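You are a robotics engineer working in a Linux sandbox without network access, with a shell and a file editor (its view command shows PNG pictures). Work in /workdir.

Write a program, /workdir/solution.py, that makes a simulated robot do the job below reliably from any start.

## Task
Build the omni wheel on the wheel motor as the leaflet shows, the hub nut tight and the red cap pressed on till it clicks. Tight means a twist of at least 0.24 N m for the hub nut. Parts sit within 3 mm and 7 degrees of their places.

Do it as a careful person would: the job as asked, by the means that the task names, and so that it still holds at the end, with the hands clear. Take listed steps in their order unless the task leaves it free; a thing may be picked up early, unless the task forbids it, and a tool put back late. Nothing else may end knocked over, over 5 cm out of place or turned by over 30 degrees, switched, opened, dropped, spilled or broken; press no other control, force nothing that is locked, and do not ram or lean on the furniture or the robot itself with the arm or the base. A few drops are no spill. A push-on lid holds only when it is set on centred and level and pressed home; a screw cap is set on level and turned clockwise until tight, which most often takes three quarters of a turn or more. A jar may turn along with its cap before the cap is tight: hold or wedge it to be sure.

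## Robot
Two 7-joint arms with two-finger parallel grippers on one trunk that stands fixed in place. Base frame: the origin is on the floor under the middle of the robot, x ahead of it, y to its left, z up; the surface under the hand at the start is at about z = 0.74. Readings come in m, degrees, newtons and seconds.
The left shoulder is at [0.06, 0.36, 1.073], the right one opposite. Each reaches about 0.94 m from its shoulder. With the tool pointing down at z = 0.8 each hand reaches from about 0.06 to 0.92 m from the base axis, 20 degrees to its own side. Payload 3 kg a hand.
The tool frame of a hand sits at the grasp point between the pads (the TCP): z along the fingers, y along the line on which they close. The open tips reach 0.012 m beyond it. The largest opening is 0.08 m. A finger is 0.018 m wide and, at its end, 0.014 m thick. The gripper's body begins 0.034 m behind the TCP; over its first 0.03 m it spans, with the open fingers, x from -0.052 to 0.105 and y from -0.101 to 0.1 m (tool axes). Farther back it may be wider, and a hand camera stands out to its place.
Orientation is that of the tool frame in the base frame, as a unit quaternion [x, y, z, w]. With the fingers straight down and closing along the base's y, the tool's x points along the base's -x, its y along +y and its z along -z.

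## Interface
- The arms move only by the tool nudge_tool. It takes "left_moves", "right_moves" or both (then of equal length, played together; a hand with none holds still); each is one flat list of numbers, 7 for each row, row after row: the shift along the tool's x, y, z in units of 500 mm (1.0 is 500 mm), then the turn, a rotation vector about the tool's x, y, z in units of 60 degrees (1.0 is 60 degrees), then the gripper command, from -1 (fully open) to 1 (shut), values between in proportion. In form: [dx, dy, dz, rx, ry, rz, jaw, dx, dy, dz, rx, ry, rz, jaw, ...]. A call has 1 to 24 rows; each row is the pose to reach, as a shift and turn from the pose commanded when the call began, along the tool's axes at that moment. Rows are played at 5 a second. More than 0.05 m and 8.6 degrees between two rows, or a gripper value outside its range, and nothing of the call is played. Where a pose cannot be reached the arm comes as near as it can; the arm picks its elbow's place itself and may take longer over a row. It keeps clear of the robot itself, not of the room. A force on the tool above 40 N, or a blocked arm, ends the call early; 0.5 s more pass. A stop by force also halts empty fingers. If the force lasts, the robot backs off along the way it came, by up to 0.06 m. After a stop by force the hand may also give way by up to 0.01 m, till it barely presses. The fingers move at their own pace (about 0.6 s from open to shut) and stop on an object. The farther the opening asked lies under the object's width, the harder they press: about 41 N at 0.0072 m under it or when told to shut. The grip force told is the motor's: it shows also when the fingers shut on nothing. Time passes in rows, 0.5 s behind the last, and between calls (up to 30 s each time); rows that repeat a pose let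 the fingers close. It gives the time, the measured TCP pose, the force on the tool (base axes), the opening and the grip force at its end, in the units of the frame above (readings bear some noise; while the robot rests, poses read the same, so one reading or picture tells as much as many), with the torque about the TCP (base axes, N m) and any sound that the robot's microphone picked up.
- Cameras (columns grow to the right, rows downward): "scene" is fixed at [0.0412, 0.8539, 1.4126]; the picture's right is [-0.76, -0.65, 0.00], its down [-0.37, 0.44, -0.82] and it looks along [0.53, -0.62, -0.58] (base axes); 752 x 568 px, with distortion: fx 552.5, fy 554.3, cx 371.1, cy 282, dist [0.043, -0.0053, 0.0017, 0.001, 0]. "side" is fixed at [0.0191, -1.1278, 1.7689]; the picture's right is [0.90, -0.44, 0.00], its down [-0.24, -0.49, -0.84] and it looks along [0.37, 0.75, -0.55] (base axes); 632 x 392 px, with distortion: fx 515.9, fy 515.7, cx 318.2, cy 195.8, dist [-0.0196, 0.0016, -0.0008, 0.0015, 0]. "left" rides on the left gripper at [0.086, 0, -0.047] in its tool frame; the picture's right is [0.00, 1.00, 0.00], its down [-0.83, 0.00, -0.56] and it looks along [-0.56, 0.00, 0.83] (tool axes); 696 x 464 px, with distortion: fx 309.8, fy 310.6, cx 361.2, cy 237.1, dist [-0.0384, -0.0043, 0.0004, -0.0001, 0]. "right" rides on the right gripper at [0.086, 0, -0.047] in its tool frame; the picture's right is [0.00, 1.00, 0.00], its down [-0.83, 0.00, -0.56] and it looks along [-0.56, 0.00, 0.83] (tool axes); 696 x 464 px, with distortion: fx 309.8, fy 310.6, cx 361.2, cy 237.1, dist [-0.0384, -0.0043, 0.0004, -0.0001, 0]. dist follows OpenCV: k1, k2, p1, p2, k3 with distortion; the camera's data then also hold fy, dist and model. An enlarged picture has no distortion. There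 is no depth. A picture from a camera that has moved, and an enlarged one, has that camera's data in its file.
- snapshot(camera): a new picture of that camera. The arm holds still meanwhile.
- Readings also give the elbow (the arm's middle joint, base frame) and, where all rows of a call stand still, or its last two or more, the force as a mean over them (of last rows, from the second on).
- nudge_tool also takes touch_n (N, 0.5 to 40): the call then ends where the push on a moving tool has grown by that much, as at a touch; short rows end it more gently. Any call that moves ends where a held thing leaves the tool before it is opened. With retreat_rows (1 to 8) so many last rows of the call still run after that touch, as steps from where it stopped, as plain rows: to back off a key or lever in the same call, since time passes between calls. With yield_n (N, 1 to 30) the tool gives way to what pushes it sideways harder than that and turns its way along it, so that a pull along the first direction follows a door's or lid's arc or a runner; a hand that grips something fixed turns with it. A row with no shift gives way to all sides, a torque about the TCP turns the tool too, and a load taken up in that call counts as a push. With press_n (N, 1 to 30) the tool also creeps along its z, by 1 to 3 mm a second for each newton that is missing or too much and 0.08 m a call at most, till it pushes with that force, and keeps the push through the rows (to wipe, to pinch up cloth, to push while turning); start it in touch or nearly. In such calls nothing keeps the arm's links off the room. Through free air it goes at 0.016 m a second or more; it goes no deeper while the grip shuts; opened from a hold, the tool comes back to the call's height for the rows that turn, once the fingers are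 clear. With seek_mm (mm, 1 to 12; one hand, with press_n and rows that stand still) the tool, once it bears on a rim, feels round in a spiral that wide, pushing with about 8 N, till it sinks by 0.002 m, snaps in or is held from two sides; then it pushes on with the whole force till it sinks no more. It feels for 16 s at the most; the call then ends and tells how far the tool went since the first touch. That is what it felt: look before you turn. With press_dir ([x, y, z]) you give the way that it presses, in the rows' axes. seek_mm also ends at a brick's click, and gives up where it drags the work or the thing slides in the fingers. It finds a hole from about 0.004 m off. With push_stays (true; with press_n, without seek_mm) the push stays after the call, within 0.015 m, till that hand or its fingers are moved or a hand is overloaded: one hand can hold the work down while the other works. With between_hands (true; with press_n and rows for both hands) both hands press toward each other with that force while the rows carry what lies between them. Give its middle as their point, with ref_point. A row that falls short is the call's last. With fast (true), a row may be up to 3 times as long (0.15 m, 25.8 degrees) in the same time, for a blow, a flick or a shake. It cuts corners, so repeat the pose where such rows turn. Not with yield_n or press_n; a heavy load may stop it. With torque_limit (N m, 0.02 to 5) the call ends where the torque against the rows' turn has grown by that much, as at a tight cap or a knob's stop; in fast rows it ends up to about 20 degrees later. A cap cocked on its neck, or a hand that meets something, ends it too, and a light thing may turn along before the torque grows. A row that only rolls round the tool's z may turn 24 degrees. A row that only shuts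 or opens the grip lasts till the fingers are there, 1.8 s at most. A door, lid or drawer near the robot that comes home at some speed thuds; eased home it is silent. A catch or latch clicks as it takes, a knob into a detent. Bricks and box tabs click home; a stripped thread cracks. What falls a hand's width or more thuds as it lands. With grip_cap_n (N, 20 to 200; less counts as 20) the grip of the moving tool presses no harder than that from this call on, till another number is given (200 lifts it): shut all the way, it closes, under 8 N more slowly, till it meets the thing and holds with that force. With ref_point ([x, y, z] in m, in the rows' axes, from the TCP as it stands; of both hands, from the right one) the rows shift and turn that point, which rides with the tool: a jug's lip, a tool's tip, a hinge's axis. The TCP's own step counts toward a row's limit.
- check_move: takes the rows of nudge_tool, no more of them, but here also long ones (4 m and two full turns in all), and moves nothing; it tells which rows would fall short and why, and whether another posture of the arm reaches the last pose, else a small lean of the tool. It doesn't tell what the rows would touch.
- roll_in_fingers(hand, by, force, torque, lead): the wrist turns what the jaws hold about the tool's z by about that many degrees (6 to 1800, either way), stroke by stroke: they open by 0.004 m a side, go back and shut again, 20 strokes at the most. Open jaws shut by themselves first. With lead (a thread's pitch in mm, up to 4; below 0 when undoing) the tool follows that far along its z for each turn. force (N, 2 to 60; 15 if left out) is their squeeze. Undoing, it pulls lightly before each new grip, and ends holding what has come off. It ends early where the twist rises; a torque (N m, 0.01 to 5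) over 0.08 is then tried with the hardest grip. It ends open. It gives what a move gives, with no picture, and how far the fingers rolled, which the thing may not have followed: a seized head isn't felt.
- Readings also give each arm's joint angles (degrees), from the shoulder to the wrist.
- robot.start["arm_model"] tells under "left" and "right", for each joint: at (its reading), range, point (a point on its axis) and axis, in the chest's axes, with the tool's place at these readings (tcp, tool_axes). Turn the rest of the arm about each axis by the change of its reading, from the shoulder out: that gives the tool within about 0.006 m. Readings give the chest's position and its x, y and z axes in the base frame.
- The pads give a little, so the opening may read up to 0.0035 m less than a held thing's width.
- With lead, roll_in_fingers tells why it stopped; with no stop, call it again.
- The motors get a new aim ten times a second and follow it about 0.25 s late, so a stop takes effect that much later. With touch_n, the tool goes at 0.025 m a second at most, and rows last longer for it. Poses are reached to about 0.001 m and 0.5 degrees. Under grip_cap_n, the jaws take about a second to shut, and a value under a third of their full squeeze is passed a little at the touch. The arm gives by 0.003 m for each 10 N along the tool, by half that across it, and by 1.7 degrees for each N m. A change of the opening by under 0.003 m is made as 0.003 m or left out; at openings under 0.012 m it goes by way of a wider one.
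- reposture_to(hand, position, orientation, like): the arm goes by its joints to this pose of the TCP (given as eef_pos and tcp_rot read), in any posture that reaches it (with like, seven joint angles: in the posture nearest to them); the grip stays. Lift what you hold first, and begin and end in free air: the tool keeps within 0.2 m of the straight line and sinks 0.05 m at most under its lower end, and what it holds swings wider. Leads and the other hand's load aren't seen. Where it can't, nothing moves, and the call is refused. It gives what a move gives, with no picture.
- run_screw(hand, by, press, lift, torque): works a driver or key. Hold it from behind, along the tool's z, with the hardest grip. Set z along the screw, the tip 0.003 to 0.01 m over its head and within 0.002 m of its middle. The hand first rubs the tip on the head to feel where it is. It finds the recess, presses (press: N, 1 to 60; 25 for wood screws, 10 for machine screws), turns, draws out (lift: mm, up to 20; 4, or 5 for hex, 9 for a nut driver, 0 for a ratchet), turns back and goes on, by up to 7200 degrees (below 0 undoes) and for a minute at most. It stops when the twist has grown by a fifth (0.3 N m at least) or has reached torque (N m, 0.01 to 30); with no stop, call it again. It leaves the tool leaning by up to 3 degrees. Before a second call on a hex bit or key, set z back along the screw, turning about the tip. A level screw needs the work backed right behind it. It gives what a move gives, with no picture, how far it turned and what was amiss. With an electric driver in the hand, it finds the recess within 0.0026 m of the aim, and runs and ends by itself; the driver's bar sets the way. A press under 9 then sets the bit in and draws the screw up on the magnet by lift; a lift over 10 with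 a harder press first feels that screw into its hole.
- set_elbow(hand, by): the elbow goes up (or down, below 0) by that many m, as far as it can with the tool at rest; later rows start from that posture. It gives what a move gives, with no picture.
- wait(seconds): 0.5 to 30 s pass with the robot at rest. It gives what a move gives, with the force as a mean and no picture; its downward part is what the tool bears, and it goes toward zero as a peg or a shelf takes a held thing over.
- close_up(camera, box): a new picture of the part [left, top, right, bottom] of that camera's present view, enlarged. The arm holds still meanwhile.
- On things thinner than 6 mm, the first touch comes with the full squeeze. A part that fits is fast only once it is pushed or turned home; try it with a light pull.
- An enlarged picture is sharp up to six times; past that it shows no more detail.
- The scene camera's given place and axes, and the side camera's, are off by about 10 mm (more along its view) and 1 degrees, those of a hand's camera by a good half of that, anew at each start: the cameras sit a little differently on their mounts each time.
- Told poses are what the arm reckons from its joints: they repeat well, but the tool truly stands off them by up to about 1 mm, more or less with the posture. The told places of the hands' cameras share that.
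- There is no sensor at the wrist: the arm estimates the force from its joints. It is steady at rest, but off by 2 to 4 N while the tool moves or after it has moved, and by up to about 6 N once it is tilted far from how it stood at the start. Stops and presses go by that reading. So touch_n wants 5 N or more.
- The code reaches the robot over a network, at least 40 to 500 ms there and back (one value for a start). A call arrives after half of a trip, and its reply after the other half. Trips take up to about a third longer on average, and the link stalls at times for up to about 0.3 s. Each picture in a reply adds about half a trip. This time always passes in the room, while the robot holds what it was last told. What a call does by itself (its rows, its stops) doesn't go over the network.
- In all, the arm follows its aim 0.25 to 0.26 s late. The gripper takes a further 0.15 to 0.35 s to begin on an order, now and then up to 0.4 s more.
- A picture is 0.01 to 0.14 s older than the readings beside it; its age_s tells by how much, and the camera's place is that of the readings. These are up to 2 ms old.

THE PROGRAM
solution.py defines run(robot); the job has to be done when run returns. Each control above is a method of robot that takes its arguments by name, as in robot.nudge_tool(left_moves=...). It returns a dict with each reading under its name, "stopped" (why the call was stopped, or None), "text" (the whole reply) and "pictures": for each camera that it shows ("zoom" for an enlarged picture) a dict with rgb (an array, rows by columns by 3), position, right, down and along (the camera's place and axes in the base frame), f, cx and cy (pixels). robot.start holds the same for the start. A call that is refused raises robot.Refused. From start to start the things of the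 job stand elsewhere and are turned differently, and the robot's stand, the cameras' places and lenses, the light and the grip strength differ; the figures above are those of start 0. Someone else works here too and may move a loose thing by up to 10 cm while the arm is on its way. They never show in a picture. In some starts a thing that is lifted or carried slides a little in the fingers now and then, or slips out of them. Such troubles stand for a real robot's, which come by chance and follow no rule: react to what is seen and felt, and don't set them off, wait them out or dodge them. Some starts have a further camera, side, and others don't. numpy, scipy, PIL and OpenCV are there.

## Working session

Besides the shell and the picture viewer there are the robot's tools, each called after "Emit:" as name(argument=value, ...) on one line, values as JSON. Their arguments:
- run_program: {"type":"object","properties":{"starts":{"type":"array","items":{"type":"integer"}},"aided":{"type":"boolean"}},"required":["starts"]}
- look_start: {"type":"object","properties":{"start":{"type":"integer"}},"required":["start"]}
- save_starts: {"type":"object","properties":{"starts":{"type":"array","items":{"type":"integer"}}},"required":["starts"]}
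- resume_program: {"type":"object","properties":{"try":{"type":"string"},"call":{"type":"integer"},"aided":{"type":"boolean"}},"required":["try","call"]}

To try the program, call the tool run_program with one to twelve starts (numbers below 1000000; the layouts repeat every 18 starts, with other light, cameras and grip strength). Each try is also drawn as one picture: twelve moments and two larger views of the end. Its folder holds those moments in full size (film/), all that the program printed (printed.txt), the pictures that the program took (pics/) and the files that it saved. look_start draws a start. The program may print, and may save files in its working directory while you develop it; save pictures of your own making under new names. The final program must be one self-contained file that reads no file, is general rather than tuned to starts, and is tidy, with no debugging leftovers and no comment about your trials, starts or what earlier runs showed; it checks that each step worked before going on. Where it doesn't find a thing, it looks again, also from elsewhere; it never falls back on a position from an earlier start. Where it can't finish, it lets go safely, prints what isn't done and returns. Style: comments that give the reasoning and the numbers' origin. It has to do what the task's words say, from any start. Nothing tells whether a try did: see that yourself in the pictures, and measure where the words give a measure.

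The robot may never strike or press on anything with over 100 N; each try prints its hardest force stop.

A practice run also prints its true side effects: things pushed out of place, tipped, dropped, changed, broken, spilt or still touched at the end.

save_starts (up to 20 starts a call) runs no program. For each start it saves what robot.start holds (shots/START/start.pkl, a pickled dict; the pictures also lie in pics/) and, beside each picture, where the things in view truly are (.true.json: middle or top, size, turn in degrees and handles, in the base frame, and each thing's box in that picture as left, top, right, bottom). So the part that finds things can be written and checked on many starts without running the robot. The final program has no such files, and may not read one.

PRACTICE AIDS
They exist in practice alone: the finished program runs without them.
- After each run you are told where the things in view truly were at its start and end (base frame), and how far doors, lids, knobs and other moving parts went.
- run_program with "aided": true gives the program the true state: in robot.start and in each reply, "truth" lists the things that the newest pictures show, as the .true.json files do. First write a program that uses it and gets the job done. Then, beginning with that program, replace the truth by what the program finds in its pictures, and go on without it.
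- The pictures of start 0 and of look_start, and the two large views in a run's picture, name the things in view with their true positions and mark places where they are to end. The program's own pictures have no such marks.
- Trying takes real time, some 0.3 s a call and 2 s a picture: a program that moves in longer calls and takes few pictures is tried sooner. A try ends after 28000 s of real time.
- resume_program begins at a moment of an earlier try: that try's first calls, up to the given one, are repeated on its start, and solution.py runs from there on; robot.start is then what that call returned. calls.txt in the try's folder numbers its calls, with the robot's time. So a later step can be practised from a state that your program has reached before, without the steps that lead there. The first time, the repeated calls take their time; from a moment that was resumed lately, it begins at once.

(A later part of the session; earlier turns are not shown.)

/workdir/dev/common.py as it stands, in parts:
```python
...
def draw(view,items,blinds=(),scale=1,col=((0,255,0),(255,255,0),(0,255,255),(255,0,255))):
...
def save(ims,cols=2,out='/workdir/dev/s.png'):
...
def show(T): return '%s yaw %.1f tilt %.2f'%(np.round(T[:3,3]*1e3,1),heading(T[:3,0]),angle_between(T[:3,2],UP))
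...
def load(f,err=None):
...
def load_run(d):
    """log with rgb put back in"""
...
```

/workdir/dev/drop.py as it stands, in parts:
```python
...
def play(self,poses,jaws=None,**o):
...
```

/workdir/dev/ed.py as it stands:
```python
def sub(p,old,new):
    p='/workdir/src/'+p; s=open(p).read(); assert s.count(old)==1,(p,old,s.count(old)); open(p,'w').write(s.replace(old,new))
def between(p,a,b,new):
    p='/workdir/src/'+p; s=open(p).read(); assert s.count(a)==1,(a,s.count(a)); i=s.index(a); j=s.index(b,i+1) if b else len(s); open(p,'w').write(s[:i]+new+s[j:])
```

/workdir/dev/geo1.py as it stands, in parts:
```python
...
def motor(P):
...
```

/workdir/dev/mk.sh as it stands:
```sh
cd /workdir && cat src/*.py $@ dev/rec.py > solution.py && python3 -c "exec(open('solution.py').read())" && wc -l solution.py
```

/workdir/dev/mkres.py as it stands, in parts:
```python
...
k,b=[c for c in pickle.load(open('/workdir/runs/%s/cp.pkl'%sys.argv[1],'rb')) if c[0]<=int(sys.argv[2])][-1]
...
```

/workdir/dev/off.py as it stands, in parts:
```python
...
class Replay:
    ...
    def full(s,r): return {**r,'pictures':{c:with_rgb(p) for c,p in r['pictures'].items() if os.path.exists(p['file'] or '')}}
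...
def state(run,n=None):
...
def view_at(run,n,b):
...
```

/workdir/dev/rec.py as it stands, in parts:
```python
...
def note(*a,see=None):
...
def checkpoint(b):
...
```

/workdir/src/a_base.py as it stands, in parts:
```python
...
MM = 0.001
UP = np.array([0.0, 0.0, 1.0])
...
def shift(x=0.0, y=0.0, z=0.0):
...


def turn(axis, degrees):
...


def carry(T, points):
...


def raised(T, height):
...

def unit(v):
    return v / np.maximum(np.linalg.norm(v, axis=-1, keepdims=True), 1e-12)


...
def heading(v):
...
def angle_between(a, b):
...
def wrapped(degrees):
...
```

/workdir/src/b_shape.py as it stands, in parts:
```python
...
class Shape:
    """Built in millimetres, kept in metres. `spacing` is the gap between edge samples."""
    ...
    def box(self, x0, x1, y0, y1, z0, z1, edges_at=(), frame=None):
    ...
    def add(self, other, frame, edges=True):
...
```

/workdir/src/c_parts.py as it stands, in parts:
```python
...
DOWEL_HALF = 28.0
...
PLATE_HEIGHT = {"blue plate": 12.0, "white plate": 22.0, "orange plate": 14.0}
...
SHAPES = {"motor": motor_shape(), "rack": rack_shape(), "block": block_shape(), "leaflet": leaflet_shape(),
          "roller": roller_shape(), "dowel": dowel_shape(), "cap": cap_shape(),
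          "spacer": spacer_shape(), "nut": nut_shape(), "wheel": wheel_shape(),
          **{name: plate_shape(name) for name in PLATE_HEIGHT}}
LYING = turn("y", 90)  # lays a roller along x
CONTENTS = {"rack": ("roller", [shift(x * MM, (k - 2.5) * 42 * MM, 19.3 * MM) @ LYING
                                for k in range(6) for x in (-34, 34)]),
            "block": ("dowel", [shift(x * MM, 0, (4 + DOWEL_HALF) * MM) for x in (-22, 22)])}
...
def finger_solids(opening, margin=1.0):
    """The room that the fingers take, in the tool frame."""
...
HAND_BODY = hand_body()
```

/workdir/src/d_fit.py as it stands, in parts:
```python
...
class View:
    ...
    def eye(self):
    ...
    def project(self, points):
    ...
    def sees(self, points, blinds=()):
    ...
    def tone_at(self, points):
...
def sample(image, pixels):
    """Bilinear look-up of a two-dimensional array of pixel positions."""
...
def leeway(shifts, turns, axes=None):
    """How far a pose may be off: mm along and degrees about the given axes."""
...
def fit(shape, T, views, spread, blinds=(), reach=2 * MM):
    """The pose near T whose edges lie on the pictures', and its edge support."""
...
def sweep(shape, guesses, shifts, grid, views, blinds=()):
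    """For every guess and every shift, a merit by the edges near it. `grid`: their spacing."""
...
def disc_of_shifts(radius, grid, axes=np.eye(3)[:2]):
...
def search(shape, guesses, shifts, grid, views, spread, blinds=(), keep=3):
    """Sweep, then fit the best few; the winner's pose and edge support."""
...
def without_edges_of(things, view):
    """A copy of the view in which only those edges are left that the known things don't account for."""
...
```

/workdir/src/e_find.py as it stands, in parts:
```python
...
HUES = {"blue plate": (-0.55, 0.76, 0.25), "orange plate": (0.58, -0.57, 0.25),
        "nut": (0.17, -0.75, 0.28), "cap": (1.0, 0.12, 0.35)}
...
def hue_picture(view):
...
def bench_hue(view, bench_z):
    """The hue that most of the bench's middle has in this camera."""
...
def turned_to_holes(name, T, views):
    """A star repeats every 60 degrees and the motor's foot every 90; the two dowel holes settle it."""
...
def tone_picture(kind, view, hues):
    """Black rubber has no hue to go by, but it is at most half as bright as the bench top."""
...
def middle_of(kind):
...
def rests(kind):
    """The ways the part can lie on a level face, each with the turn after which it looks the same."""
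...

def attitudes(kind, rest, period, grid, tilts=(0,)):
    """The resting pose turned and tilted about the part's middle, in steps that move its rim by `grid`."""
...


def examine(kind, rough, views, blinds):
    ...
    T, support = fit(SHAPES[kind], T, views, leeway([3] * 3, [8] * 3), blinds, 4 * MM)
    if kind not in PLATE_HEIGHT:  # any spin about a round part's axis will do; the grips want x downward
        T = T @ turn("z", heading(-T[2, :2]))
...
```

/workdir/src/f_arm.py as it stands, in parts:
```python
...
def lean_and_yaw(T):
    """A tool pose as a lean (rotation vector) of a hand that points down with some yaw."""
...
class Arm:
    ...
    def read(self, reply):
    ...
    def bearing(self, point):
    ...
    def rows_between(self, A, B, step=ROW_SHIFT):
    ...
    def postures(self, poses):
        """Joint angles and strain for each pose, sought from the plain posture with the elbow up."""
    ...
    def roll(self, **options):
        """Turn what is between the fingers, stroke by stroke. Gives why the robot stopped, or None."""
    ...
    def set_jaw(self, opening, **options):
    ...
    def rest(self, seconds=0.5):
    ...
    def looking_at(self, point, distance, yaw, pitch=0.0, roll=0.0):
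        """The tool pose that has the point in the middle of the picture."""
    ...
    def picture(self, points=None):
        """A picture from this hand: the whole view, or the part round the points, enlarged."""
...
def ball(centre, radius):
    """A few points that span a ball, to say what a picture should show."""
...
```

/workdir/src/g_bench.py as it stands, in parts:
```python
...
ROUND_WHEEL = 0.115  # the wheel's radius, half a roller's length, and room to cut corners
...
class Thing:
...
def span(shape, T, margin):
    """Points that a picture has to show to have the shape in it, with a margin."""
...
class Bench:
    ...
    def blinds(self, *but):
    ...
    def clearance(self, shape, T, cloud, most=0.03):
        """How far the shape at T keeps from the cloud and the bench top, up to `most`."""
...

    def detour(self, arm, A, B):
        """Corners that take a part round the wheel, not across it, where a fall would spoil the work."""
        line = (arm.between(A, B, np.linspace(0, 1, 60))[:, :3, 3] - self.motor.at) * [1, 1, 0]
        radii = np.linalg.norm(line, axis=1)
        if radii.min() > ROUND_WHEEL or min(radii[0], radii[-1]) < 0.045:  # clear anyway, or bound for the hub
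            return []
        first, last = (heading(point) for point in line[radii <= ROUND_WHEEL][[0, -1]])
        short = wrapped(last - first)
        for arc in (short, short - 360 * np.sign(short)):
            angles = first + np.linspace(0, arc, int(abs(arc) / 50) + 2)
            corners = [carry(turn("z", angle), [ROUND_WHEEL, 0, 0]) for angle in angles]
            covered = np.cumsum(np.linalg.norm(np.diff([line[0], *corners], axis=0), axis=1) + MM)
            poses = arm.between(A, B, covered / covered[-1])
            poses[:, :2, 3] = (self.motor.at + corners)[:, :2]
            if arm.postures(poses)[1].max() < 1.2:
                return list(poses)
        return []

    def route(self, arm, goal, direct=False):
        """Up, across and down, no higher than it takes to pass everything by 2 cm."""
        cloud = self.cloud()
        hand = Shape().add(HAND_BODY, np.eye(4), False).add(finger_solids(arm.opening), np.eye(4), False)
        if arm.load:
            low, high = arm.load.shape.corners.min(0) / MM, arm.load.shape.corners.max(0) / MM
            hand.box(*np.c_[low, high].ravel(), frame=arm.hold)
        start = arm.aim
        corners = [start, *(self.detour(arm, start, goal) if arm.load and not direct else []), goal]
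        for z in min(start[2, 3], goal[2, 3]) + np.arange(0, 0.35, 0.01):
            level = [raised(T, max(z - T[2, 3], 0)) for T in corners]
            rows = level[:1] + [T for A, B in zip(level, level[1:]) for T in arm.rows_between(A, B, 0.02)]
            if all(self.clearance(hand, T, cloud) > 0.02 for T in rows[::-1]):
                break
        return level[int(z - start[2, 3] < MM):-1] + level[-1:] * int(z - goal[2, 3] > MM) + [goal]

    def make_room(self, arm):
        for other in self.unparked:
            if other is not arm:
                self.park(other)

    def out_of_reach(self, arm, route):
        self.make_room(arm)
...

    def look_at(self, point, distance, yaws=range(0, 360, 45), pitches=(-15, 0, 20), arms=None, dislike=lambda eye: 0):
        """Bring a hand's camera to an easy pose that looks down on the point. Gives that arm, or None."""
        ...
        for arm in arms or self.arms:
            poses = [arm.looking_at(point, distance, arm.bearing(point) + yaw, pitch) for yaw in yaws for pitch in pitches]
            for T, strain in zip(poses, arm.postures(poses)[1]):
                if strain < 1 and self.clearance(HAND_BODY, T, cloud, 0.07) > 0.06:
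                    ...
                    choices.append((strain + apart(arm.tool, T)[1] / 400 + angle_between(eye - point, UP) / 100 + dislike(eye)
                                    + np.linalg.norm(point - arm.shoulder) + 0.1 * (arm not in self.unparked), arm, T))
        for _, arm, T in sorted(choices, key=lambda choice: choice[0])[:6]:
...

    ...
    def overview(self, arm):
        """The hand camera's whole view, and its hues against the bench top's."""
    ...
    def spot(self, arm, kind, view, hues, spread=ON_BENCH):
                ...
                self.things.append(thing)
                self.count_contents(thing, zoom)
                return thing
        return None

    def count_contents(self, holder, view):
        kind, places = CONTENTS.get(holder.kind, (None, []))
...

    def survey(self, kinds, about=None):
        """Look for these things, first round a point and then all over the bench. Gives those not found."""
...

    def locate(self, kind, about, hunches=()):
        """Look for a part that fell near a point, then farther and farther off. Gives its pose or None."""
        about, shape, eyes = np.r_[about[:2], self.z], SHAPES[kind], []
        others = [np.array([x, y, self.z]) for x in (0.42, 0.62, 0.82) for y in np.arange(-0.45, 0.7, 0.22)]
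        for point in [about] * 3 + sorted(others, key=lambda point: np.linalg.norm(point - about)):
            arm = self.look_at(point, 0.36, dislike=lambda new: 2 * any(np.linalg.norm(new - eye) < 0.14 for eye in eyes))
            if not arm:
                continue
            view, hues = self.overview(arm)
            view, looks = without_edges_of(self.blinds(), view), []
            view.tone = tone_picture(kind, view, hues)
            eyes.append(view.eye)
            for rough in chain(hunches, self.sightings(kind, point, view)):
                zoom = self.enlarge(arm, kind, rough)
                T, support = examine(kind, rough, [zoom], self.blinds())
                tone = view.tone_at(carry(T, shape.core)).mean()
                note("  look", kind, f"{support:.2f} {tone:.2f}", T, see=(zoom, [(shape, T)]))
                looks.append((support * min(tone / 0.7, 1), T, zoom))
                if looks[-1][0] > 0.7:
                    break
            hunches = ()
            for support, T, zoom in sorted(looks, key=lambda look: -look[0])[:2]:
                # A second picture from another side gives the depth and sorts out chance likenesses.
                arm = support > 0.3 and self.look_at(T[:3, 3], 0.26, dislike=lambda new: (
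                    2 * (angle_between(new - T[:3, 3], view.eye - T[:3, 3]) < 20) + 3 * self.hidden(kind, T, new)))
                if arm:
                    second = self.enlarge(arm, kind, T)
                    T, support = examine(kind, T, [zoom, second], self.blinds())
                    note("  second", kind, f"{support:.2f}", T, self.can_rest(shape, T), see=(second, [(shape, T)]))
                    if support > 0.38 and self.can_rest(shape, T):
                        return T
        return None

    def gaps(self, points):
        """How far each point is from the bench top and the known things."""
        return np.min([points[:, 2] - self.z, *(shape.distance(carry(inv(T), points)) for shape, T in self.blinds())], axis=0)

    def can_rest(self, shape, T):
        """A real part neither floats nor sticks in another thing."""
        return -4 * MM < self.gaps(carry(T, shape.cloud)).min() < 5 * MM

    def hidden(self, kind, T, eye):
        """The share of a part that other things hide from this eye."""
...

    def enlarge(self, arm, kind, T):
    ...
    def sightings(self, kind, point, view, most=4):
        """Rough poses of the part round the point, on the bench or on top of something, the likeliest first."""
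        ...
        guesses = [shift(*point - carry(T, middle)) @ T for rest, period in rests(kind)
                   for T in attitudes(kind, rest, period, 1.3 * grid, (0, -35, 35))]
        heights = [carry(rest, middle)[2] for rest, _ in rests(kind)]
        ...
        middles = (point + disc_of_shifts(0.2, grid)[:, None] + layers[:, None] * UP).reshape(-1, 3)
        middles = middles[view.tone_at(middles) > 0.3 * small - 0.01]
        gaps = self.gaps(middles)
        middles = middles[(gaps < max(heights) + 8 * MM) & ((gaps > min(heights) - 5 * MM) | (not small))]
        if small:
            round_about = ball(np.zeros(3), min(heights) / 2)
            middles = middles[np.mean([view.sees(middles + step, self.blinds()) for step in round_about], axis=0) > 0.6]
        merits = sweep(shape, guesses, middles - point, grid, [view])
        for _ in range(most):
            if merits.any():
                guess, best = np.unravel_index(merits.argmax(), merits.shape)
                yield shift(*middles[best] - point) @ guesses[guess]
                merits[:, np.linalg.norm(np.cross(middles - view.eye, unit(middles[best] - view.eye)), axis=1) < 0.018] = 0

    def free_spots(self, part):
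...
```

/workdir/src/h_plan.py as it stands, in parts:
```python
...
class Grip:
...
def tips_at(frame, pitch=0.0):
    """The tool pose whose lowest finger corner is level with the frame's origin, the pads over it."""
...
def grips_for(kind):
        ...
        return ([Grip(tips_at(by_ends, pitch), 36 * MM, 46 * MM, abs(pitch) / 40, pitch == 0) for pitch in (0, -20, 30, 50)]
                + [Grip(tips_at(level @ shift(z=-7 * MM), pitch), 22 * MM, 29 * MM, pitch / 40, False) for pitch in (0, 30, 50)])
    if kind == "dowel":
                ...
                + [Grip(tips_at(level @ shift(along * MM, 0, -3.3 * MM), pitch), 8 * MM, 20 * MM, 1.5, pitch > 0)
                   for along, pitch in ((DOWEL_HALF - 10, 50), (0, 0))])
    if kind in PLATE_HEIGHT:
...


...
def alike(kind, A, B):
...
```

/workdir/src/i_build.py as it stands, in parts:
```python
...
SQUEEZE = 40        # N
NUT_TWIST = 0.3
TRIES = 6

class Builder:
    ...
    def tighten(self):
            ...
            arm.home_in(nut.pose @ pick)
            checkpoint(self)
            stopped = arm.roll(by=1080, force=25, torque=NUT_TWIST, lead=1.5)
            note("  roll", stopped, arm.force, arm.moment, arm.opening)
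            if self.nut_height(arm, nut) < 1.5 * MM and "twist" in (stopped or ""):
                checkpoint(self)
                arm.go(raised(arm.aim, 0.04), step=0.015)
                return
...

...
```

View /workdir/dev/s.png

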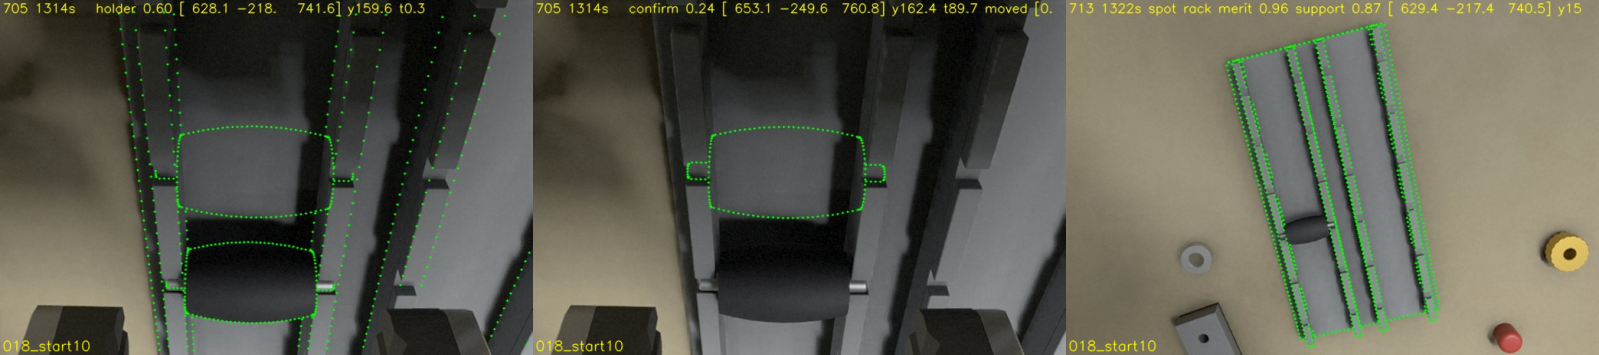

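```bash
cd /workdir; cat dev/mkres.py; grep "checkpoint" runs/017_start0/notes.txt | tail -5; cat > /tmp/nut.py <<'E'
def go_on(b):
    arm=b.bench.unparked[0]
    def truth():
        r=b.robot.snapshot(camera=arm.side)
        return [t for t in r.get('truth',[]) if 'nut' in t['name']] or [t['name'] for t in r.get('truth',[])][-5:]
    note(truth())
    for tq in (0.3,0.45,0.6,0.8,1.1,1.6):
        r=b.robot.roll_in_fingers(hand=arm.side,by=100,force=25,torque=tq,lead=1.5); arm.read(r)
        note('TQ',tq,r['stopped'],r.get('heard'),arm.moment,np.degrees(arm.angles[-1]).round(1),truth())
E
python3 dev/mkres.py 017_start0 496 /tmp/nut.py
```

```text
# mkres.py RUN CALL [main file] : build a solution.py that goes on from a checkpoint
import sys,pickle,base64,zlib,os,re
k,b=[c for c in pickle.load(open('/workdir/runs/%s/cp.pkl'%sys.argv[1],'rb')) if c[0]<=int(sys.argv[2])][-1]
L=[l for l in open('/workdir/runs/%s/notes.txt'%sys.argv[1]) if l[0].isdigit() and int(l.split()[0])<=k]
step=[l for l in L if ' STEP ' in l][-1].split(' STEP ')[1].strip(); stock=any('TROUBLE' in l and int(l.split()[0])==k for l in L)
body=open(sys.argv[3]).read() if len(sys.argv)>3 else '''
def go_on(builder):
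    steps=steps_of(builder)
    if %r: builder.take_stock()
    for name,*step in steps[[s[0] for s in steps].index(%r):]:
        note("STEP",name); builder.persist(*step)
    builder.stand_clear(); note("DONE")
'''%(stock,step)
open('/workdir/dev/_res.py','w').write(body+'''
def run(robot):
    import base64,zlib
    go_on(_U(_io.BytesIO(zlib.decompress(base64.b64decode(%r)))).load())
'''%base64.b64encode(zlib.compress(b)))
os.system('sh /workdir/dev/mk.sh dev/_res.py'); print('resume at call',k,step,stock)
486 688s === checkpoint
490 763s === checkpoint
494 839s === checkpoint
496 854s === checkpoint
497 856s === checkpoint
1993 solution.py
resume at call 496 tightening the nut False
```

Emit:
resume_program(try="017_start0", call=496, aided=true)

```text
start 0: the program ran to its end; ended at 966 s after 13 calls; force stops 0; side effects: none; picture: runs/019_start0/film.png
truly, at the start (base frame, m): blue star plate middle [0.691, 0.386, 0.746], turned 96.0 degrees; white star plate middle [0.584, 0.601, 0.751], turned -107.0 degrees; orange star plate middle [0.882, 0.511, 0.747], turned -74.0 degrees; rubber roller middle [0.514, 0.022, 0.759], turned 18.0 degrees; rubber roller middle [0.527, -0.018, 0.759], turned 18.0 degrees; rubber roller middle [0.539, -0.058, 0.759], turned 18.0 degrees; rubber roller middle [0.552, -0.098, 0.759], turned 18.0 degrees; rubber roller middle [0.565, -0.138, 0.759], turned 18.0 degrees; rubber roller middle [0.578, -0.178, 0.759], turned 18.0 degrees; rubber roller middle [0.579, 0.043, 0.759], turned 18.0 degrees; rubber roller middle [0.591, 0.003, 0.759], turned 18.0 degrees; rubber roller middle [0.604, -0.037, 0.759], turned 18.0 degrees; rubber roller middle [0.617, -0.077, 0.759], turned 18.0 degrees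; rubber roller middle [0.63, -0.117, 0.759], turned 18.0 degrees; rubber roller middle [0.643, -0.157, 0.759], turned 18.0 degrees; drive dowel middle [0.818, -0.004, 0.772], turned -89.0 degrees
truly, at the end (base frame, m): blue star plate middle [0.715, 0.19, 0.798], turned 90.0 degrees; white star plate middle [0.715, 0.19, 0.815], turned -91.0 degrees; orange star plate middle [0.715, 0.19, 0.833], turned -91.0 degrees; rubber roller middle [0.685, 0.244, 0.801], turned 30.0 degrees; rubber roller middle [0.653, 0.191, 0.801], turned 90.0 degrees; rubber roller middle [0.684, 0.137, 0.801], turned 150.0 degrees; rubber roller middle [0.662, 0.221, 0.823], turned 59.0 degrees; rubber roller middle [0.661, 0.159, 0.823], turned 119.0 degrees; rubber roller middle [0.768, 0.158, 0.823], turned -120.0 degrees; rubber roller middle [0.747, 0.243, 0.801], turned -30.0 degrees; rubber roller middle [0.777, 0.189, 0.801], turned -90.0 degrees; rubber roller middle [0.746, 0.136, 0.801], turned -150.0 degrees; rubber roller middle [0.716, 0.252, 0.823], turned -1.0 degrees; rubber roller middle [0.769, 0.221, 0.823], turned -60.0 degrees; rubber roller middle [0.714, 0.128, 0.823], turned 179.0 degrees; drive dowel middle [0.715, 0.171, 0.81], turned -12.0 degrees
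```

```bash
cd /workdir; cut -c1-420 runs/019*/notes.txt
```

```text
1 0s ['rubber roller', 'rubber roller', 'rubber roller', 'rubber roller', 'drive dowel']
2 868s    TEXT fingers rolled: 2.0 | strokes: 2 | stopped: the twist at the wrist rose to the torque asked for
3 868s TQ 0.3 the twist at the wrist rose to the torque asked for None [-0.17  0.02 -0.18] -25.3 ['rubber roller', 'rubber roller', 'rubber roller', 'rubber roller', 'drive dowel']
4 886s    TEXT fingers rolled: 100.0 | strokes: 3
5 886s TQ 0.45 None None [-0.09 -0.06 -0.26] -121.8 ['rubber roller', 'rubber roller', 'rubber roller', 'rubber roller', 'drive dowel']
6 902s    TEXT fingers rolled: 100.0 | strokes: 2
7 902s TQ 0.6 None None [-0.35  0.09 -0.14] -157.7 ['rubber roller', 'rubber roller', 'rubber roller', 'rubber roller', 'drive dowel']
8 919s    TEXT fingers rolled: 100.0 | strokes: 2
9 919s TQ 0.8 None None [-0.2  -0.07 -0.21] -194.7 ['rubber roller', 'rubber roller', 'rubber roller', 'rubber roller', 'drive dowel']
10 942s    TEXT fingers rolled: 100.0 | strokes: 2
11 942s TQ 1.1 None None [-0.19  0.12 -0.14] -177.0 ['rubber roller', 'rubber roller', 'rubber roller', 'rubber roller', 'drive dowel']
12 966s    TEXT fingers rolled: 100.0 | strokes: 2
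13 966s TQ 1.6 None None [-0.25 -0.2  -0.2 ] -157.5 ['rubber roller', 'rubber roller', 'rubber roller', 'rubber roller', 'drive dowel']
13 966s real 216 cpu 0 {'snapshot': [7, 6.6], 'roll_in_fingers': [6, 209.1]}
```

```bash
cd /workdir; for d in runs/017* runs/018_start1[35]; do echo $d $(grep -m1 "  grip" $d/notes.txt | awk '{print $5}') $(grep "fingers rolled" $d/notes.txt | awk '{print $6"/"$9}'); done; cat > /tmp/t3.py <<'E'
exec(open('/workdir/dev/off.py').read())
b=state('017_start0',496); nut=b.built('nut')[0]
ims=[]
for n in (1,3,5,7,9,11,13):
    v=view_at('019_start0',n,b)
    T,s=fit(nut.shape,nut.pose,[v],leeway([1,1,1],[1,1,.01]))
    g=np.arange(-24,24,0.12)*MM; P=np.stack(np.meshgrid(g,g,[14*MM]),-1)[:,:,0]
    im=sample(v.rgb,v.project(carry(T,P))[0]); ims.append(im); print(n,show(T),round(s,2))
save(ims,4)
E
python3 /tmp/t3.py
```

```text
runs/017_start0 40.9 1070.0/7 1070.0/7 31.0/2
runs/017_start1 30.2
runs/017_start2 33.8 1080.0/7 1080.0/7 11.0/2
runs/017_start3 24.1 1080.0/7 1080.0/7 11.0/2
runs/017_start4 42.7 1060.0/7 1060.0/7 64.0/3
runs/017_start5 27.6 1060.0/7 1060.0/7 41.0/2
runs/017_start6 30.7
runs/017_start7 25.2 1060.0/7 1060.0/7 41.0/2
runs/018_start13 21.4 1080.0/7 880.0/6 214.0/4 89.0/4
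runs/018_start15 27.2 1080.0/7 880.0/6 240.0/4
1 [715.5 188.8 849.9] yaw 89.8 tilt 0.07 0.74
3 [715.4 188.7 850. ] yaw 89.8 tilt 0.21 0.75
5 [715.2 189.2 850.5] yaw 89.8 tilt 0.32 0.76
7 [714.9 189.4 850.5] yaw 89.8 tilt 0.55 0.77
9 [715.3 189.2 850.7] yaw 89.8 tilt 0.69 0.71
11 [715.  189.3 850.4] yaw 89.8 tilt 0.58 0.74
13 [714.8 189.1 850.3] yaw 89.8 tilt 0.51 0.74
```

View /workdir/dev/s.png

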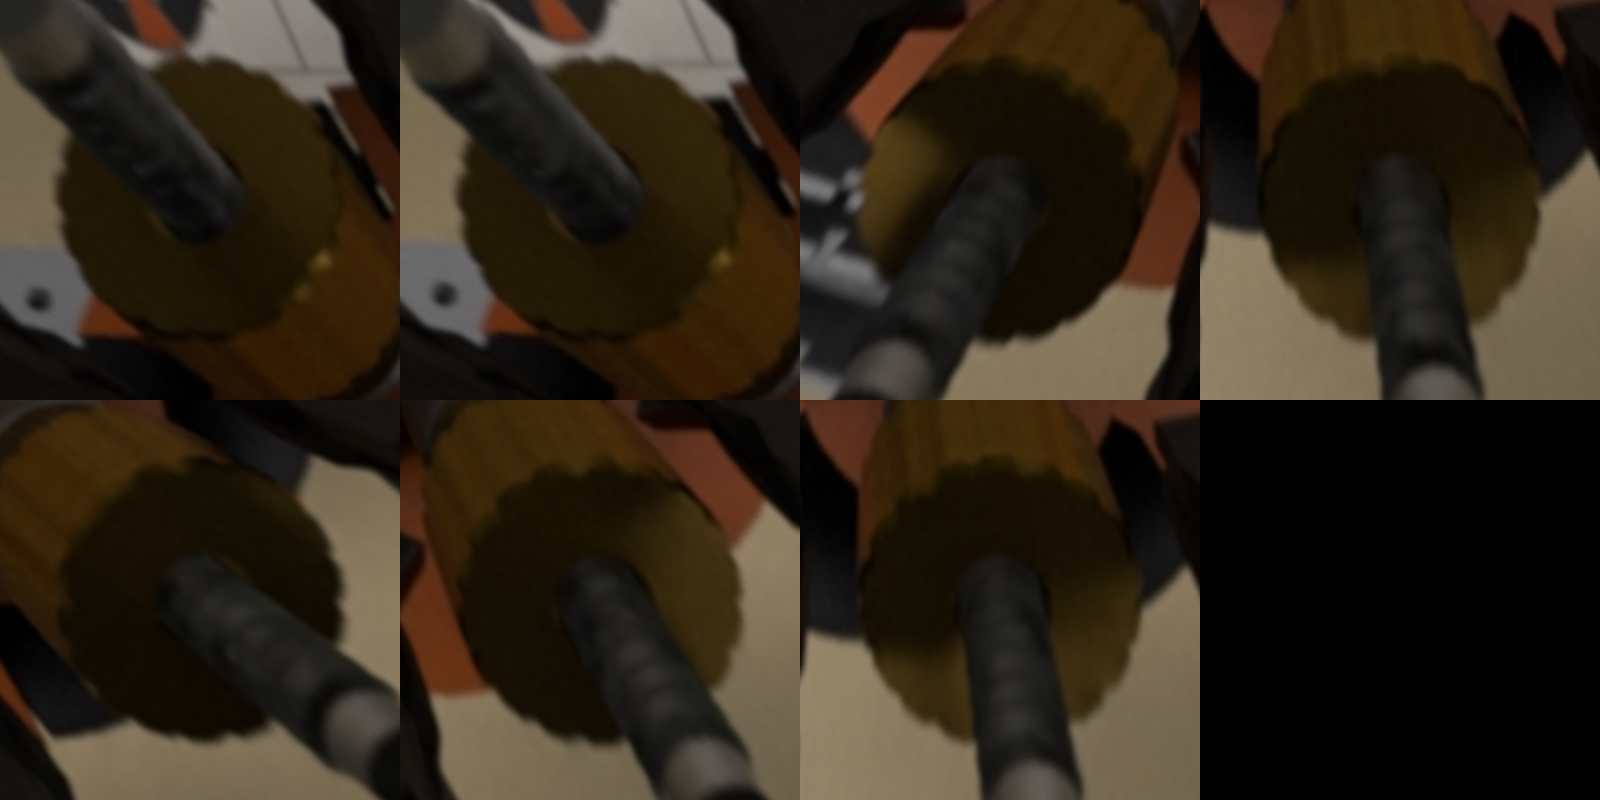

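```bash
cd /workdir; grep "fingers rolled\|nut at" runs/018_start13/notes.txt | cut -c1-170; cat > /tmp/nut.py <<'E'
def go_on(b):
    arm=b.bench.unparked[0]; nut=b.built('nut')[0]
    def phase():
        v=arm.picture(ball(nut.at+0.01*UP,0.022)); T,s=fit(nut.shape,nut.pose,[v],leeway([1,1,1],[1,1,.01]))
        a=np.radians(np.arange(-100,100,.5)+heading(v.eye-nut.at)); a=a[np.abs(a-a.mean())>-1]+np.pi
        P=np.stack([np.outer([16.6,16.9,17.1],np.cos(a)),np.outer([16.6,16.9,17.1],np.sin(a)),np.full((3,len(a)),13.7)],-1)*MM
        g=sample(v.rgb.astype(np.float32),v.project(carry(T,P))[0]).mean(0); g=np.log(g[:,2]+5)-np.log(g[:,1]+5)
        c=((g-g.mean())*np.hanning(len(a))*np.exp(-24j*a)).sum()
        return 'phase %.1f (%.1f) z %.1f'%(np.degrees(np.angle(c))/24,abs(c),T[2,3]*1e3)
    def sweep_(angles,tag):
        out=[]
        for d in angles:
            n=int(abs(d)/4)+1; arm.play([arm.aim@turn('z',d*(k+1)/n) for k in range(n)]); m=arm.moment[2]; arm.rest(1.0)
            out.append('%.0f:%.2f/%.2f'%(lean_and_yaw(arm.tool)[1],m,arm.moment[2]))
        note(tag,' '.join(out),arm.heard)
    note(np.degrees(arm.angles).round())
    sweep_([-10,-10,-10,3,3,3],'free'); note(phase())
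    arm.set_jaw(0,grip_cap_n=200); note(arm.opening,arm.squeeze)
    for k in range(6):
        sweep_([4]*4,'turn'); note(phase())
    arm.set_jaw(0.05); sweep_([3,3,3],'free'); note(phase())
E
python3 dev/mkres.py 017_start0 494 /tmp/nut.py
```

```text
509 697s   nut at 10.1 0.79 [565.5  90.4 860.1] y89.8 t0.3
512 767s    TEXT fingers rolled: 1080.0 | strokes: 7
513 767s   nut at 5.1 0.81 [565.4  90.3 855.1] y89.8 t0.3
516 832s    TEXT fingers rolled: 880.0 | strokes: 6
517 832s   nut at 1.8 0.78 [565.6  89.7 851.8] y89.8 t0.1
520 870s    TEXT fingers rolled: 214.0 | strokes: 4 | stopped: the twist at the wrist rose to the torque asked for
521 870s   nut at 1.5 0.83 [565.6  90.9 851.6] y89.8 t0.7
524 898s    TEXT fingers rolled: 89.0 | strokes: 4 | stopped: the twist at the wrist rose to the torque asked for
525 898s   nut at 0.9 0.82 [565.6  89.9 850.9] y89.8 t0.1
2005 solution.py
resume at call 494 tightening the nut False
```

Emit:
resume_program(try="017_start0", call=494)

```text
start 0: the program ran to its end; ended at 934 s after 76 calls; force stops 0; side effects: none; picture: runs/020_start0/film.png
truly, at the start (base frame, m): blue star plate middle [0.691, 0.386, 0.746], turned 96.0 degrees; white star plate middle [0.584, 0.601, 0.751], turned -107.0 degrees; orange star plate middle [0.882, 0.511, 0.747], turned -74.0 degrees; rubber roller middle [0.514, 0.022, 0.759], turned 18.0 degrees; rubber roller middle [0.527, -0.018, 0.759], turned 18.0 degrees; rubber roller middle [0.539, -0.058, 0.759], turned 18.0 degrees; rubber roller middle [0.552, -0.098, 0.759], turned 18.0 degrees; rubber roller middle [0.565, -0.138, 0.759], turned 18.0 degrees; rubber roller middle [0.578, -0.178, 0.759], turned 18.0 degrees; rubber roller middle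 [0.579, 0.043, 0.759], turned 18.0 degrees; rubber roller middle [0.591, 0.003, 0.759], turned 18.0 degrees; rubber roller middle [0.604, -0.037, 0.759], turned 18.0 degrees; rubber roller middle [0.617, -0.077, 0.759], turned 18.0 degrees; rubber roller middle [0.63, -0.117, 0.759], turned 18.0 degrees; rubber roller middle [0.643, -0.157, 0.759], turned 18.0 degrees; drive dowel middle [0.818, -0.004, 0.772], turned -89.0 degrees
truly, at the end (base frame, m): blue star plate middle [0.715, 0.19, 0.798], turned 90.0 degrees; white star plate middle [0.715, 0.19, 0.815], turned -91.0 degrees; orange star plate middle [0.715, 0.19, 0.833], turned -91.0 degrees; rubber roller middle [0.685, 0.244, 0.801], turned 30.0 degrees; rubber roller middle [0.653, 0.191, 0.801], turned 90.0 degrees; rubber roller middle [0.684, 0.137, 0.801], turned 150.0 degrees; rubber roller middle [0.662, 0.221, 0.823], turned 59.0 degrees; rubber roller middle [0.661, 0.159, 0.823], turned 119.0 degrees; rubber roller middle [0.768, 0.158, 0.823], turned -120.0 degrees; rubber roller middle [0.747, 0.243, 0.801], turned -30.0 degrees; rubber roller middle [0.777, 0.189, 0.801], turned -90.0 degrees; rubber roller middle [0.746, 0.136, 0.801], turned -150.0 degrees; rubber roller middle [0.716, 0.252, 0.823], turned -1.0 degrees; rubber roller middle [0.769, 0.221, 0.823], turned -60.0 degrees; rubber roller middle [0.714, 0.128, 0.823], turned 179.0 degrees; drive dowel middle [0.715, 0.171, 0.81], turned -12.0 degrees
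```

```bash
cd /workdir; cut -c1-220 runs/020*/notes.txt
```

```text
0 0s [  4.  37.  12.  97. -10.  46. -40.]
12 855s free -50:-0.09/-0.08 -40:0.09/0.10 -30:-0.03/-0.02 -33:-0.20/-0.21 -36:-0.05/-0.04 -39:-0.04/-0.03 
13 855s phase 1.3 (4.3) z 850.8
14 857s 0.0325 41.6
22 868s turn -43:0.09/0.04 -47:-0.05/-0.08 -51:0.21/0.18 -55:0.25/0.12 
23 868s phase 1.3 (1.8) z 850.6
31 880s turn -59:0.07/-0.02 -63:-0.11/-0.11 -67:0.09/-0.08 -71:0.21/-0.06 
32 880s phase 2.1 (3.5) z 850.6
40 891s turn -75:0.16/-0.07 -79:0.45/-0.03 -83:0.19/0.10 -87:0.27/0.12 
41 891s phase 1.9 (2.9) z 850.5
49 902s turn -91:0.41/0.21 -95:0.52/0.27 -99:0.34/0.17 -103:0.24/0.07 
50 902s phase -7.0 (5.5) z 850.5
58 913s turn -107:0.04/-0.12 -112:0.18/-0.34 -115:0.11/-0.20 -120:-0.04/-0.22 
59 913s phase -5.5 (3.1) z 850.7
67 925s turn -123:0.70/0.45 -127:0.49/0.19 -131:0.37/0.07 -135:0.13/-0.14 
68 925s phase 2.1 (2.8) z 850.6
75 934s free -139:-0.29/-0.28 -141:-0.05/-0.05 -144:-0.06/-0.06 
76 934s phase -4.4 (4.0) z 850.7
76 934s real 203 cpu 1 {'nudge_tool': [35, 79.9], 'wait': [33, 113.5], 'close_up': [8, 8.2]}
```

```bash
cd /workdir; python3 - <<'E'
exec(open('dev/ed.py').read())
# ---- routes
between('g_bench.py','    def detour(self','    def make_room','''    def detour(self, arm, A, B):
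        """Corners that take a part round the wheel, not across it, where a fall would spoil the work."""
        fractions = np.linspace(0, 1, 60)
        line = (arm.between(A, B, fractions)[:, :3, 3] - self.motor.at) * [1, 1, 0]
        radii = np.linalg.norm(line, axis=1)
        if min(radii[0], radii[-1]) < 0.045:  # to or from the hub: one corner, where the height may change
            near = fractions[radii < ROUND_WHEEL + 2 * np.linalg.norm(arm.hold[:3, 3])]
            return list(arm.between(A, B, [t for t in near[[0, -1]] if 0 < t < 1] or [0]))
        if radii.min() > ROUND_WHEEL:
            return []
        first, last = (heading(point) for point in line[radii <= ROUND_WHEEL][[0, -1]])
        short = wrapped(last - first)
        for arc in (short, short - 360 * np.sign(short)):
            angles = first + np.linspace(0, arc, int(abs(arc) / 50) + 2)
            corners = [carry(turn("z", angle), [ROUND_WHEEL, 0, 0]) for angle in angles]
            covered = np.cumsum(np.linalg.norm(np.diff([line[0], *corners], axis=0), axis=1) + MM)
            poses = arm.between(A, B, covered / covered[-1])
            poses[:, :2, 3] = (self.motor.at + corners)[:, :2]
            if arm.postures(poses)[1].max() < 1.2:
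                return list(poses)
        return []

    def route(self, arm, goal, direct=False):
        """Up, across and down, no higher than it takes to pass everything by 2 cm."""
        cloud = self.cloud()
        hand = Shape().add(HAND_BODY, np.eye(4), False).add(finger_solids(arm.opening), np.eye(4), False)
        if arm.load:
            low, high = arm.load.shape.corners.min(0) / MM, arm.load.shape.corners.max(0) / MM
            hand.box(*np.c_[low, high].ravel(), frame=arm.hold)
        corners = [arm.aim, *(self.detour(arm, arm.aim, goal) if arm.load and not direct else []), goal]
        lowest, levels = min(arm.aim[2, 3], goal[2, 3]), []
        corners[1:-1] = [raised(T, lowest - T[2, 3]) for T in corners[1:-1]]
        for leg in zip(corners, corners[1:]):
            for z in lowest + np.arange(0, 0.35, 0.01):
                A, B = (no_lower_than(z, T) for T in leg)
                if all(self.clearance(hand, T, cloud) > 0.02 for T in [A, *arm.rows_between(A, B, 0.02)][::-1]):
                    break
            levels.append(z)
        route = corners[:1]
        for k in range(len(levels)):
            z = min(max(levels[:k + 1]), max(levels[k:]))  # no dips between two high legs
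            route += [no_lower_than(z, T) for T in corners[k:k + 2]]
        return [B for A, B in zip(route, route[1:] + [goal]) if not np.allclose(A, B, atol=1e-4)] or [goal]

''')
sub('a_base.py','def unit(v):','''def no_lower_than(z, T):
    return raised(T, max(z - T[2, 3], 0))


def unit(v):''')
sub('g_bench.py','''            poses = [arm.looking_at(point, distance, arm.bearing(point) + yaw, pitch) for yaw in yaws for pitch in pitches]
''','''            poses = [arm.looking_at(point, distance * farther, arm.bearing(point) + yaw, pitch)
                     for yaw in yaws for pitch in (-15, 0, 20) for farther in (1, 1.4)]
''')
sub('g_bench.py','yaws=range(0, 360, 45), pitches=(-15, 0, 20), arms','yaws=range(0, 360, 45), arms')
sub('g_bench.py','''                                    + np.linalg.norm(point - arm.shoulder) + 0.1 * (arm not in self.unparked), arm, T))''',
'''                                    + 2 * np.linalg.norm(eye - point) / distance + np.linalg.norm(point - arm.shoulder)
                                    + 0.1 * (arm not in self.unparked), arm, T))''')
# ---- contents
sub('g_bench.py','''                self.count_contents(thing, zoom)
''','''                if kind in CONTENTS:
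                    view.tone = tone_picture(CONTENTS[kind][0], view, hues)
                    self.count_contents(thing, view, zoom)
''')
between('g_bench.py','    def count_contents','    def survey','''    def count_contents(self, holder, view, zoom):
        """By edges and by tone, as an empty rack's rails look much like a roller's ends."""
        kind, places = CONTENTS[holder.kind]
        for place in places:
            T, support = fit(SHAPES[kind], holder.pose @ place, [zoom], leeway([0.5] * 3, [1] * 3), self.blinds(), MM)
            note("  holds", kind, f"{support:.2f} {view.tone_at(carry(T, SHAPES[kind].core)).mean():.2f}")
            if support * view.tone_at(carry(T, SHAPES[kind].core)).mean() > 0.3:
                self.things.append(Thing(kind, holder.pose @ place, holder))

''')
# ---- locate
between('g_bench.py','    def locate(self','    def gaps(self','''    def locate(self, kind, about, hunches=()):
        """Look for a part that fell near a point, then farther and farther off. Gives its pose or None."""
        about, shape, eyes = np.r_[about[:2], self.z], SHAPES[kind], []
        others = [np.array([x, y, self.z]) for x in (0.42, 0.72) for y in np.arange(-0.45, 0.7, 0.25)]
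        for point in [about] * 3 + sorted(others, key=lambda point: np.linalg.norm(point - about)):
            arm = self.look_at(point, 0.36, dislike=lambda new: 2 * any(np.linalg.norm(new - eye) < 0.16 for eye in eyes))
            if not arm:
                continue
            view, hues = self.overview(arm)
            view, looks = without_edges_of(self.blinds(), view), []
            view.tone = tone_picture(kind, view, hues) * self.novelty(kind, view)
            eyes.append(view.eye)
            for rough in chain(hunches if point is about else (), self.sightings(kind, point, view)):
                zoom = self.enlarge(arm, kind, rough)
                T, support = examine(kind, rough, [zoom], self.blinds())
                tone = view.tone_at(carry(T, shape.core)).mean()
                note("  look", kind, f"{support:.2f} {tone:.2f}", T, see=(zoom, [(shape, T)]))
                looks.append((support * min(tone / 0.6, 1), rough, T, zoom))
                if looks[-1][0] > 0.7:
                    break
            for support, rough, T, zoom in sorted(looks, key=lambda look: -look[0])[:2]:
                T = self.second_look(kind, rough, T, zoom) if support > 0.3 else None
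                if T is not None and (any(alike(kind, T, hunch) for hunch in hunches) or self.can_rest(kind, T)):
                    return T
        return None

    def novelty(self, kind, view):
        """Weights for the pixels: the leaflet's drawings look like parts, and grey things like grey ones."""
        weights = np.ones(view.size[::-1], np.float32)
        for thing in sorted(self.things, key=lambda thing: thing.kind == "leaflet"):
            pixels, depth = view.project(span(thing.shape, thing.pose, 0.008 * (thing.kind == "leaflet")))
            if depth.max() > 0.03:
                weight = 0 if thing.kind == "leaflet" else 1 if kind in HUES else 0.75
                cv2.fillConvexPoly(weights, cv2.convexHull(np.int32(pixels.clip(-1e6, 1e6))), weight)
        return weights

    def second_look(self, kind, rough, T, first):
        """A picture from another side gives the depth and sorts out chance likenesses. Gives the pose or None."""
        ray = unit(T[:3, 3] - first.eye)
        T = shift(*ray * (ray @ (rough - T)[:3, 3]) / 2) @ T
        arm = self.look_at(T[:3, 3], 0.26, dislike=lambda eye: (
            2 * (angle_between(T[:3, 3] - eye, ray) < 20) + 3 * self.hidden(kind, T, eye)))
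        if not arm:
            return None
        second = self.enlarge(arm, kind, T)
        T, support = examine(kind, T, [first, second], self.blinds())
        note("  second", kind, f"{support:.2f}", T, self.can_rest(kind, T), see=(second, [(SHAPES[kind], T)]))
        # A dowel's two straight lines are easily mimicked.
        return T if support > (0.5 if kind == "dowel" else 0.38) else None

''')
between('g_bench.py','    def can_rest(self','    def hidden(self','''    def can_rest(self, kind, T):
        """A real part neither floats nor sticks in another thing, nor is it one that is known."""
        return (-4 * MM < self.gaps(carry(T, SHAPES[kind].cloud)).min() < 5 * MM
                and len(vacant([T], [thing for thing in self.things if thing.kind == kind])) > 0)

''')
between('g_bench.py','        middles = middles[view.tone_at(middles)','        merits = sweep(shape, guesses, middles','''        if small:
            middles = middles[view.tone_at(middles) > 0.3]
            gaps = self.gaps(middles)
            middles = middles[(gaps < max(heights) + 8 * MM) & (gaps > min(heights) - 5 * MM)]
            round_about = ball(np.zeros(3), min(heights) / 2)
            middles = middles[np.mean([view.sees(middles + step, self.blinds()) for step in round_about], axis=0) > 0.6]
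        else:
            middles = middles[view.tone_at(middles[:, None] + shape.core - middle).mean(1) > 0.4]
            middles = middles[self.gaps(middles) < 0.04]
''')
between('e_find.py','def attitudes(kind','    if kind not in PLATE_HEIGHT:  # any spin','''def attitudes(kind, rest, period, grid, tilts):
    """The resting pose turned and tilted about the part's middle, in steps that move its rim by `grid`."""
    middle = carry(rest, middle_of(kind))
    step = np.degrees(1.3 * grid / np.linalg.norm(SHAPES[kind].corners - middle_of(kind), axis=1).max())
    ways = (0, 180) if period > 90 else range(0, 360, 45)  # one that lies on its side only tilts end up
    leans = [np.eye(4)] + [turn("z", way) @ turn("y", tilt) @ turn("z", -way) for way in ways for tilt in tilts]
    return [shift(*middle) @ turn("z", yaw) @ lean @ shift(*-middle) @ rest
            for yaw in np.arange(0, max(period, 1), step) for lean in leans]


def examine(kind, rough, views, blinds):
    """The part's best pose near the first view's ray through a rough one, and its edge support."""
    shape, middle, fits = SHAPES[kind], carry(rough, middle_of(kind)), []
    grid = (5 if kind in PLATE_HEIGHT else 2.5) * MM
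    ray = unit(middle - views[0].eye)
    depths = np.arange(-0.04, 0.041, 1.5 * grid if len(views) > 1 else 0.02)
    shifts = (disc_of_shifts(3 * grid, grid)[:, None] + depths[:, None] * ray).reshape(-1, 3)
    for rest, period in rests(kind):
        guesses = [shift(*(middle - carry(rest, middle_of(kind)))) @ T for T in attitudes(kind, rest, period, grid, (20, 40))]
        fits.append(search(shape, guesses, shifts, grid, views, leeway([5] * 3, [8] * 3), blinds))
    T, support = max(fits, key=lambda found: found[1])
    if kind in PLATE_HEIGHT:
        T = turned_to_holes(kind, T, views)
    T, support = fit(shape, T, views, leeway([3] * 3, [8] * 3), blinds, 4 * MM)
''')
sub('g_bench.py','(0, -35, 35))]','[30])]')
sub('h_plan.py','''                   for along, pitch in ((DOWEL_HALF - 10, 50), (0, 0))])''','''                   for along, pitch in ((DOWEL_HALF - 10, 50), (0, 0), (DOWEL_HALF - 3, 0), (3 - DOWEL_HALF, 0))]
                # By its ends, where it has rolled against something.
                + [Grip(tips_at(level @ turn("z", 90) @ shift(side * 5.5 * MM, 0, -3.3 * MM)), 2 * DOWEL_HALF * MM,
                        (2 * DOWEL_HALF + 8) * MM, 2.5, False) for side in (-1, 1)])''')
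sub('h_plan.py','''                + [Grip(tips_at(level @ shift(z=-7 * MM), pitch), 22 * MM, 29 * MM, pitch / 40, False) for pitch in (0, 30, 50)])''',
'''                + [Grip(tips_at(level @ shift(z=low * MM), pitch), 22 * MM, 29 * MM, abs(pitch) / 40 + (low + 7) / 8, False)
                   for pitch in (0, -20, 30, 50) for low in (-7, -3)])''')
# ---- nut
sub('i_build.py','''            if self.nut_height(arm, nut) < 1.5 * MM and "twist" in (stopped or ""):
                checkpoint(self)
''','''            if self.nut_height(arm, nut) < 2.5 * MM and "twist" in (stopped or ""):
                arm.roll(by=60, force=25, torque=NUT_TWIST)  # once more, in case a jolt ended it
                note("  again", arm.heard)
''')
sub('i_build.py','''            checkpoint(self)
            stopped''','''            stopped''')
sub('i_build.py','NUT_TWIST = 0.3\n','NUT_TWIST = 0.3     # N m: a quarter over the 0.24 asked, and still within a weak grip\'s hold\n')
E
cat > /tmp/t.py <<'E'
exec(open('/workdir/dev/off.py').read())
ims=[]
for run,n,kind,pt in (('018_start16',53,'dowel',(.66,-.1)),('018_start17',49,'dowel',(.7,0)),('018_start14',50,'dowel',(.78,-.12)),('018_start14',112,'dowel',(.72,.05)),('018_start9',119,'blue plate',(.65,.15)),('018_start13',547,'cap',(.565,.09))):
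    b=state(run,n); bench=b.bench
    for a in bench.arms: a.load=None
    v=view_at(run,n,b); hues=hue_picture(v)-bench_hue(v,.74)
    v=without_edges_of(bench.blinds(),v); v.tone=tone_picture(kind,v,hues)*bench.novelty(kind,v)
    t=time.time(); S=list(bench.sightings(kind,np.array([*pt,.74]),v,2)); print(run,'%.1f'%(time.time()-t),[show(T) for T in S])
    t=time.time(); T,s=examine(kind,S[0],[v],bench.blinds()); print('   %.1f'%(time.time()-t),show(T),round(s,2))
    v.rgb=np.uint8(v.rgb*(0.5+0.5*bench.novelty(kind,v))[...,None]); ims.append(cv2.resize(draw(v,[(SHAPES[kind],T)]),(533,355)))
save(ims,3)
for run,n in (('018_start17',57),('018_start14',123)):
    b=state(run,n); p=b.parts_for('dowel')[0]; o=options(b.bench,[p],[shift(.45,-.25,.744)@turn('z',y)@LYING for y in (0,45,90,135)],False); print(len(o),[round(x.cost,2) for x in o[:1]])
for run,n in (('018_start10',705),):
    b=state(run,n); log=load_run('/workdir/runs/'+run); k=[i for i in range(n,n+12) if log[i][0]=='snapshot'][0]; v=view_at(run,k,b); v.tone=tone_picture('roller',v,hue_picture(v)-bench_hue(v,.74))
    R=shift(.6294,-.2174,.7405)@turn('z',159.6); print([v.tone_at(carry(R@P,SHAPES['roller'].core)).mean().round(2).item().__round__(2) for P in CONTENTS['rack'][1]])
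E
python3 /tmp/t.py
```

```text
018_start16 34.8 ['[670.  -72.5 744. ] yaw -90.7 tilt 120.00', '[672.5 -92.5 744. ] yaw -0.0 tilt 30.00']
   1.1 [676.  -63.8 704.3] yaw -87.9 tilt 110.27 0.4
018_start17 39.4 ['[635.  -57.5 744. ] yaw 98.3 tilt 60.00', '[627.5 -40.  744. ] yaw 98.3 tilt 60.00']
   0.8 [628.  -80.9 706.8] yaw 13.0 tilt 23.22 0.43
018_start14 7.0 ['[ 800. -145.  744.] yaw 0.0 tilt 0.00', '[582.5 -90.  784. ] yaw -10.3 tilt 120.00']
   0.8 [ 800.7 -145.4  741.7] yaw 136.4 tilt 66.03 0.89
018_start14 33.0 ['[607.5 105.  744. ] yaw 116.1 tilt 90.00', '[597.5 122.5 744. ] yaw -0.0 tilt 30.00']
   1.0 [606.1 110.5 704.3] yaw -60.2 tilt 121.29 0.6
018_start9 25.5 ['[662.4 163.2 791.2] yaw 53.6 tilt 150.00', '[662.5 138.3 748.8] yaw 33.5 tilt 30.00']
   5.1 [672.1 161.4 756.4] yaw 56.6 tilt 152.80 0.33
018_start13 2.8 ['[544.1 160.9 749.3] yaw 4.1 tilt 30.00', '[548.  135.7 832.8] yaw -93.5 tilt 60.00']
   1.9 [541.5 172.  712.3] yaw 45.1 tilt 21.24 0.8
32 [np.float64(2.69)]
32 [np.float64(2.56)]
[0.0, 0.0, 0.0, 0.0, 1.0, 0.0, 0.0, 0.0, 0.0, 0.0, 0.0, 0.0]
```

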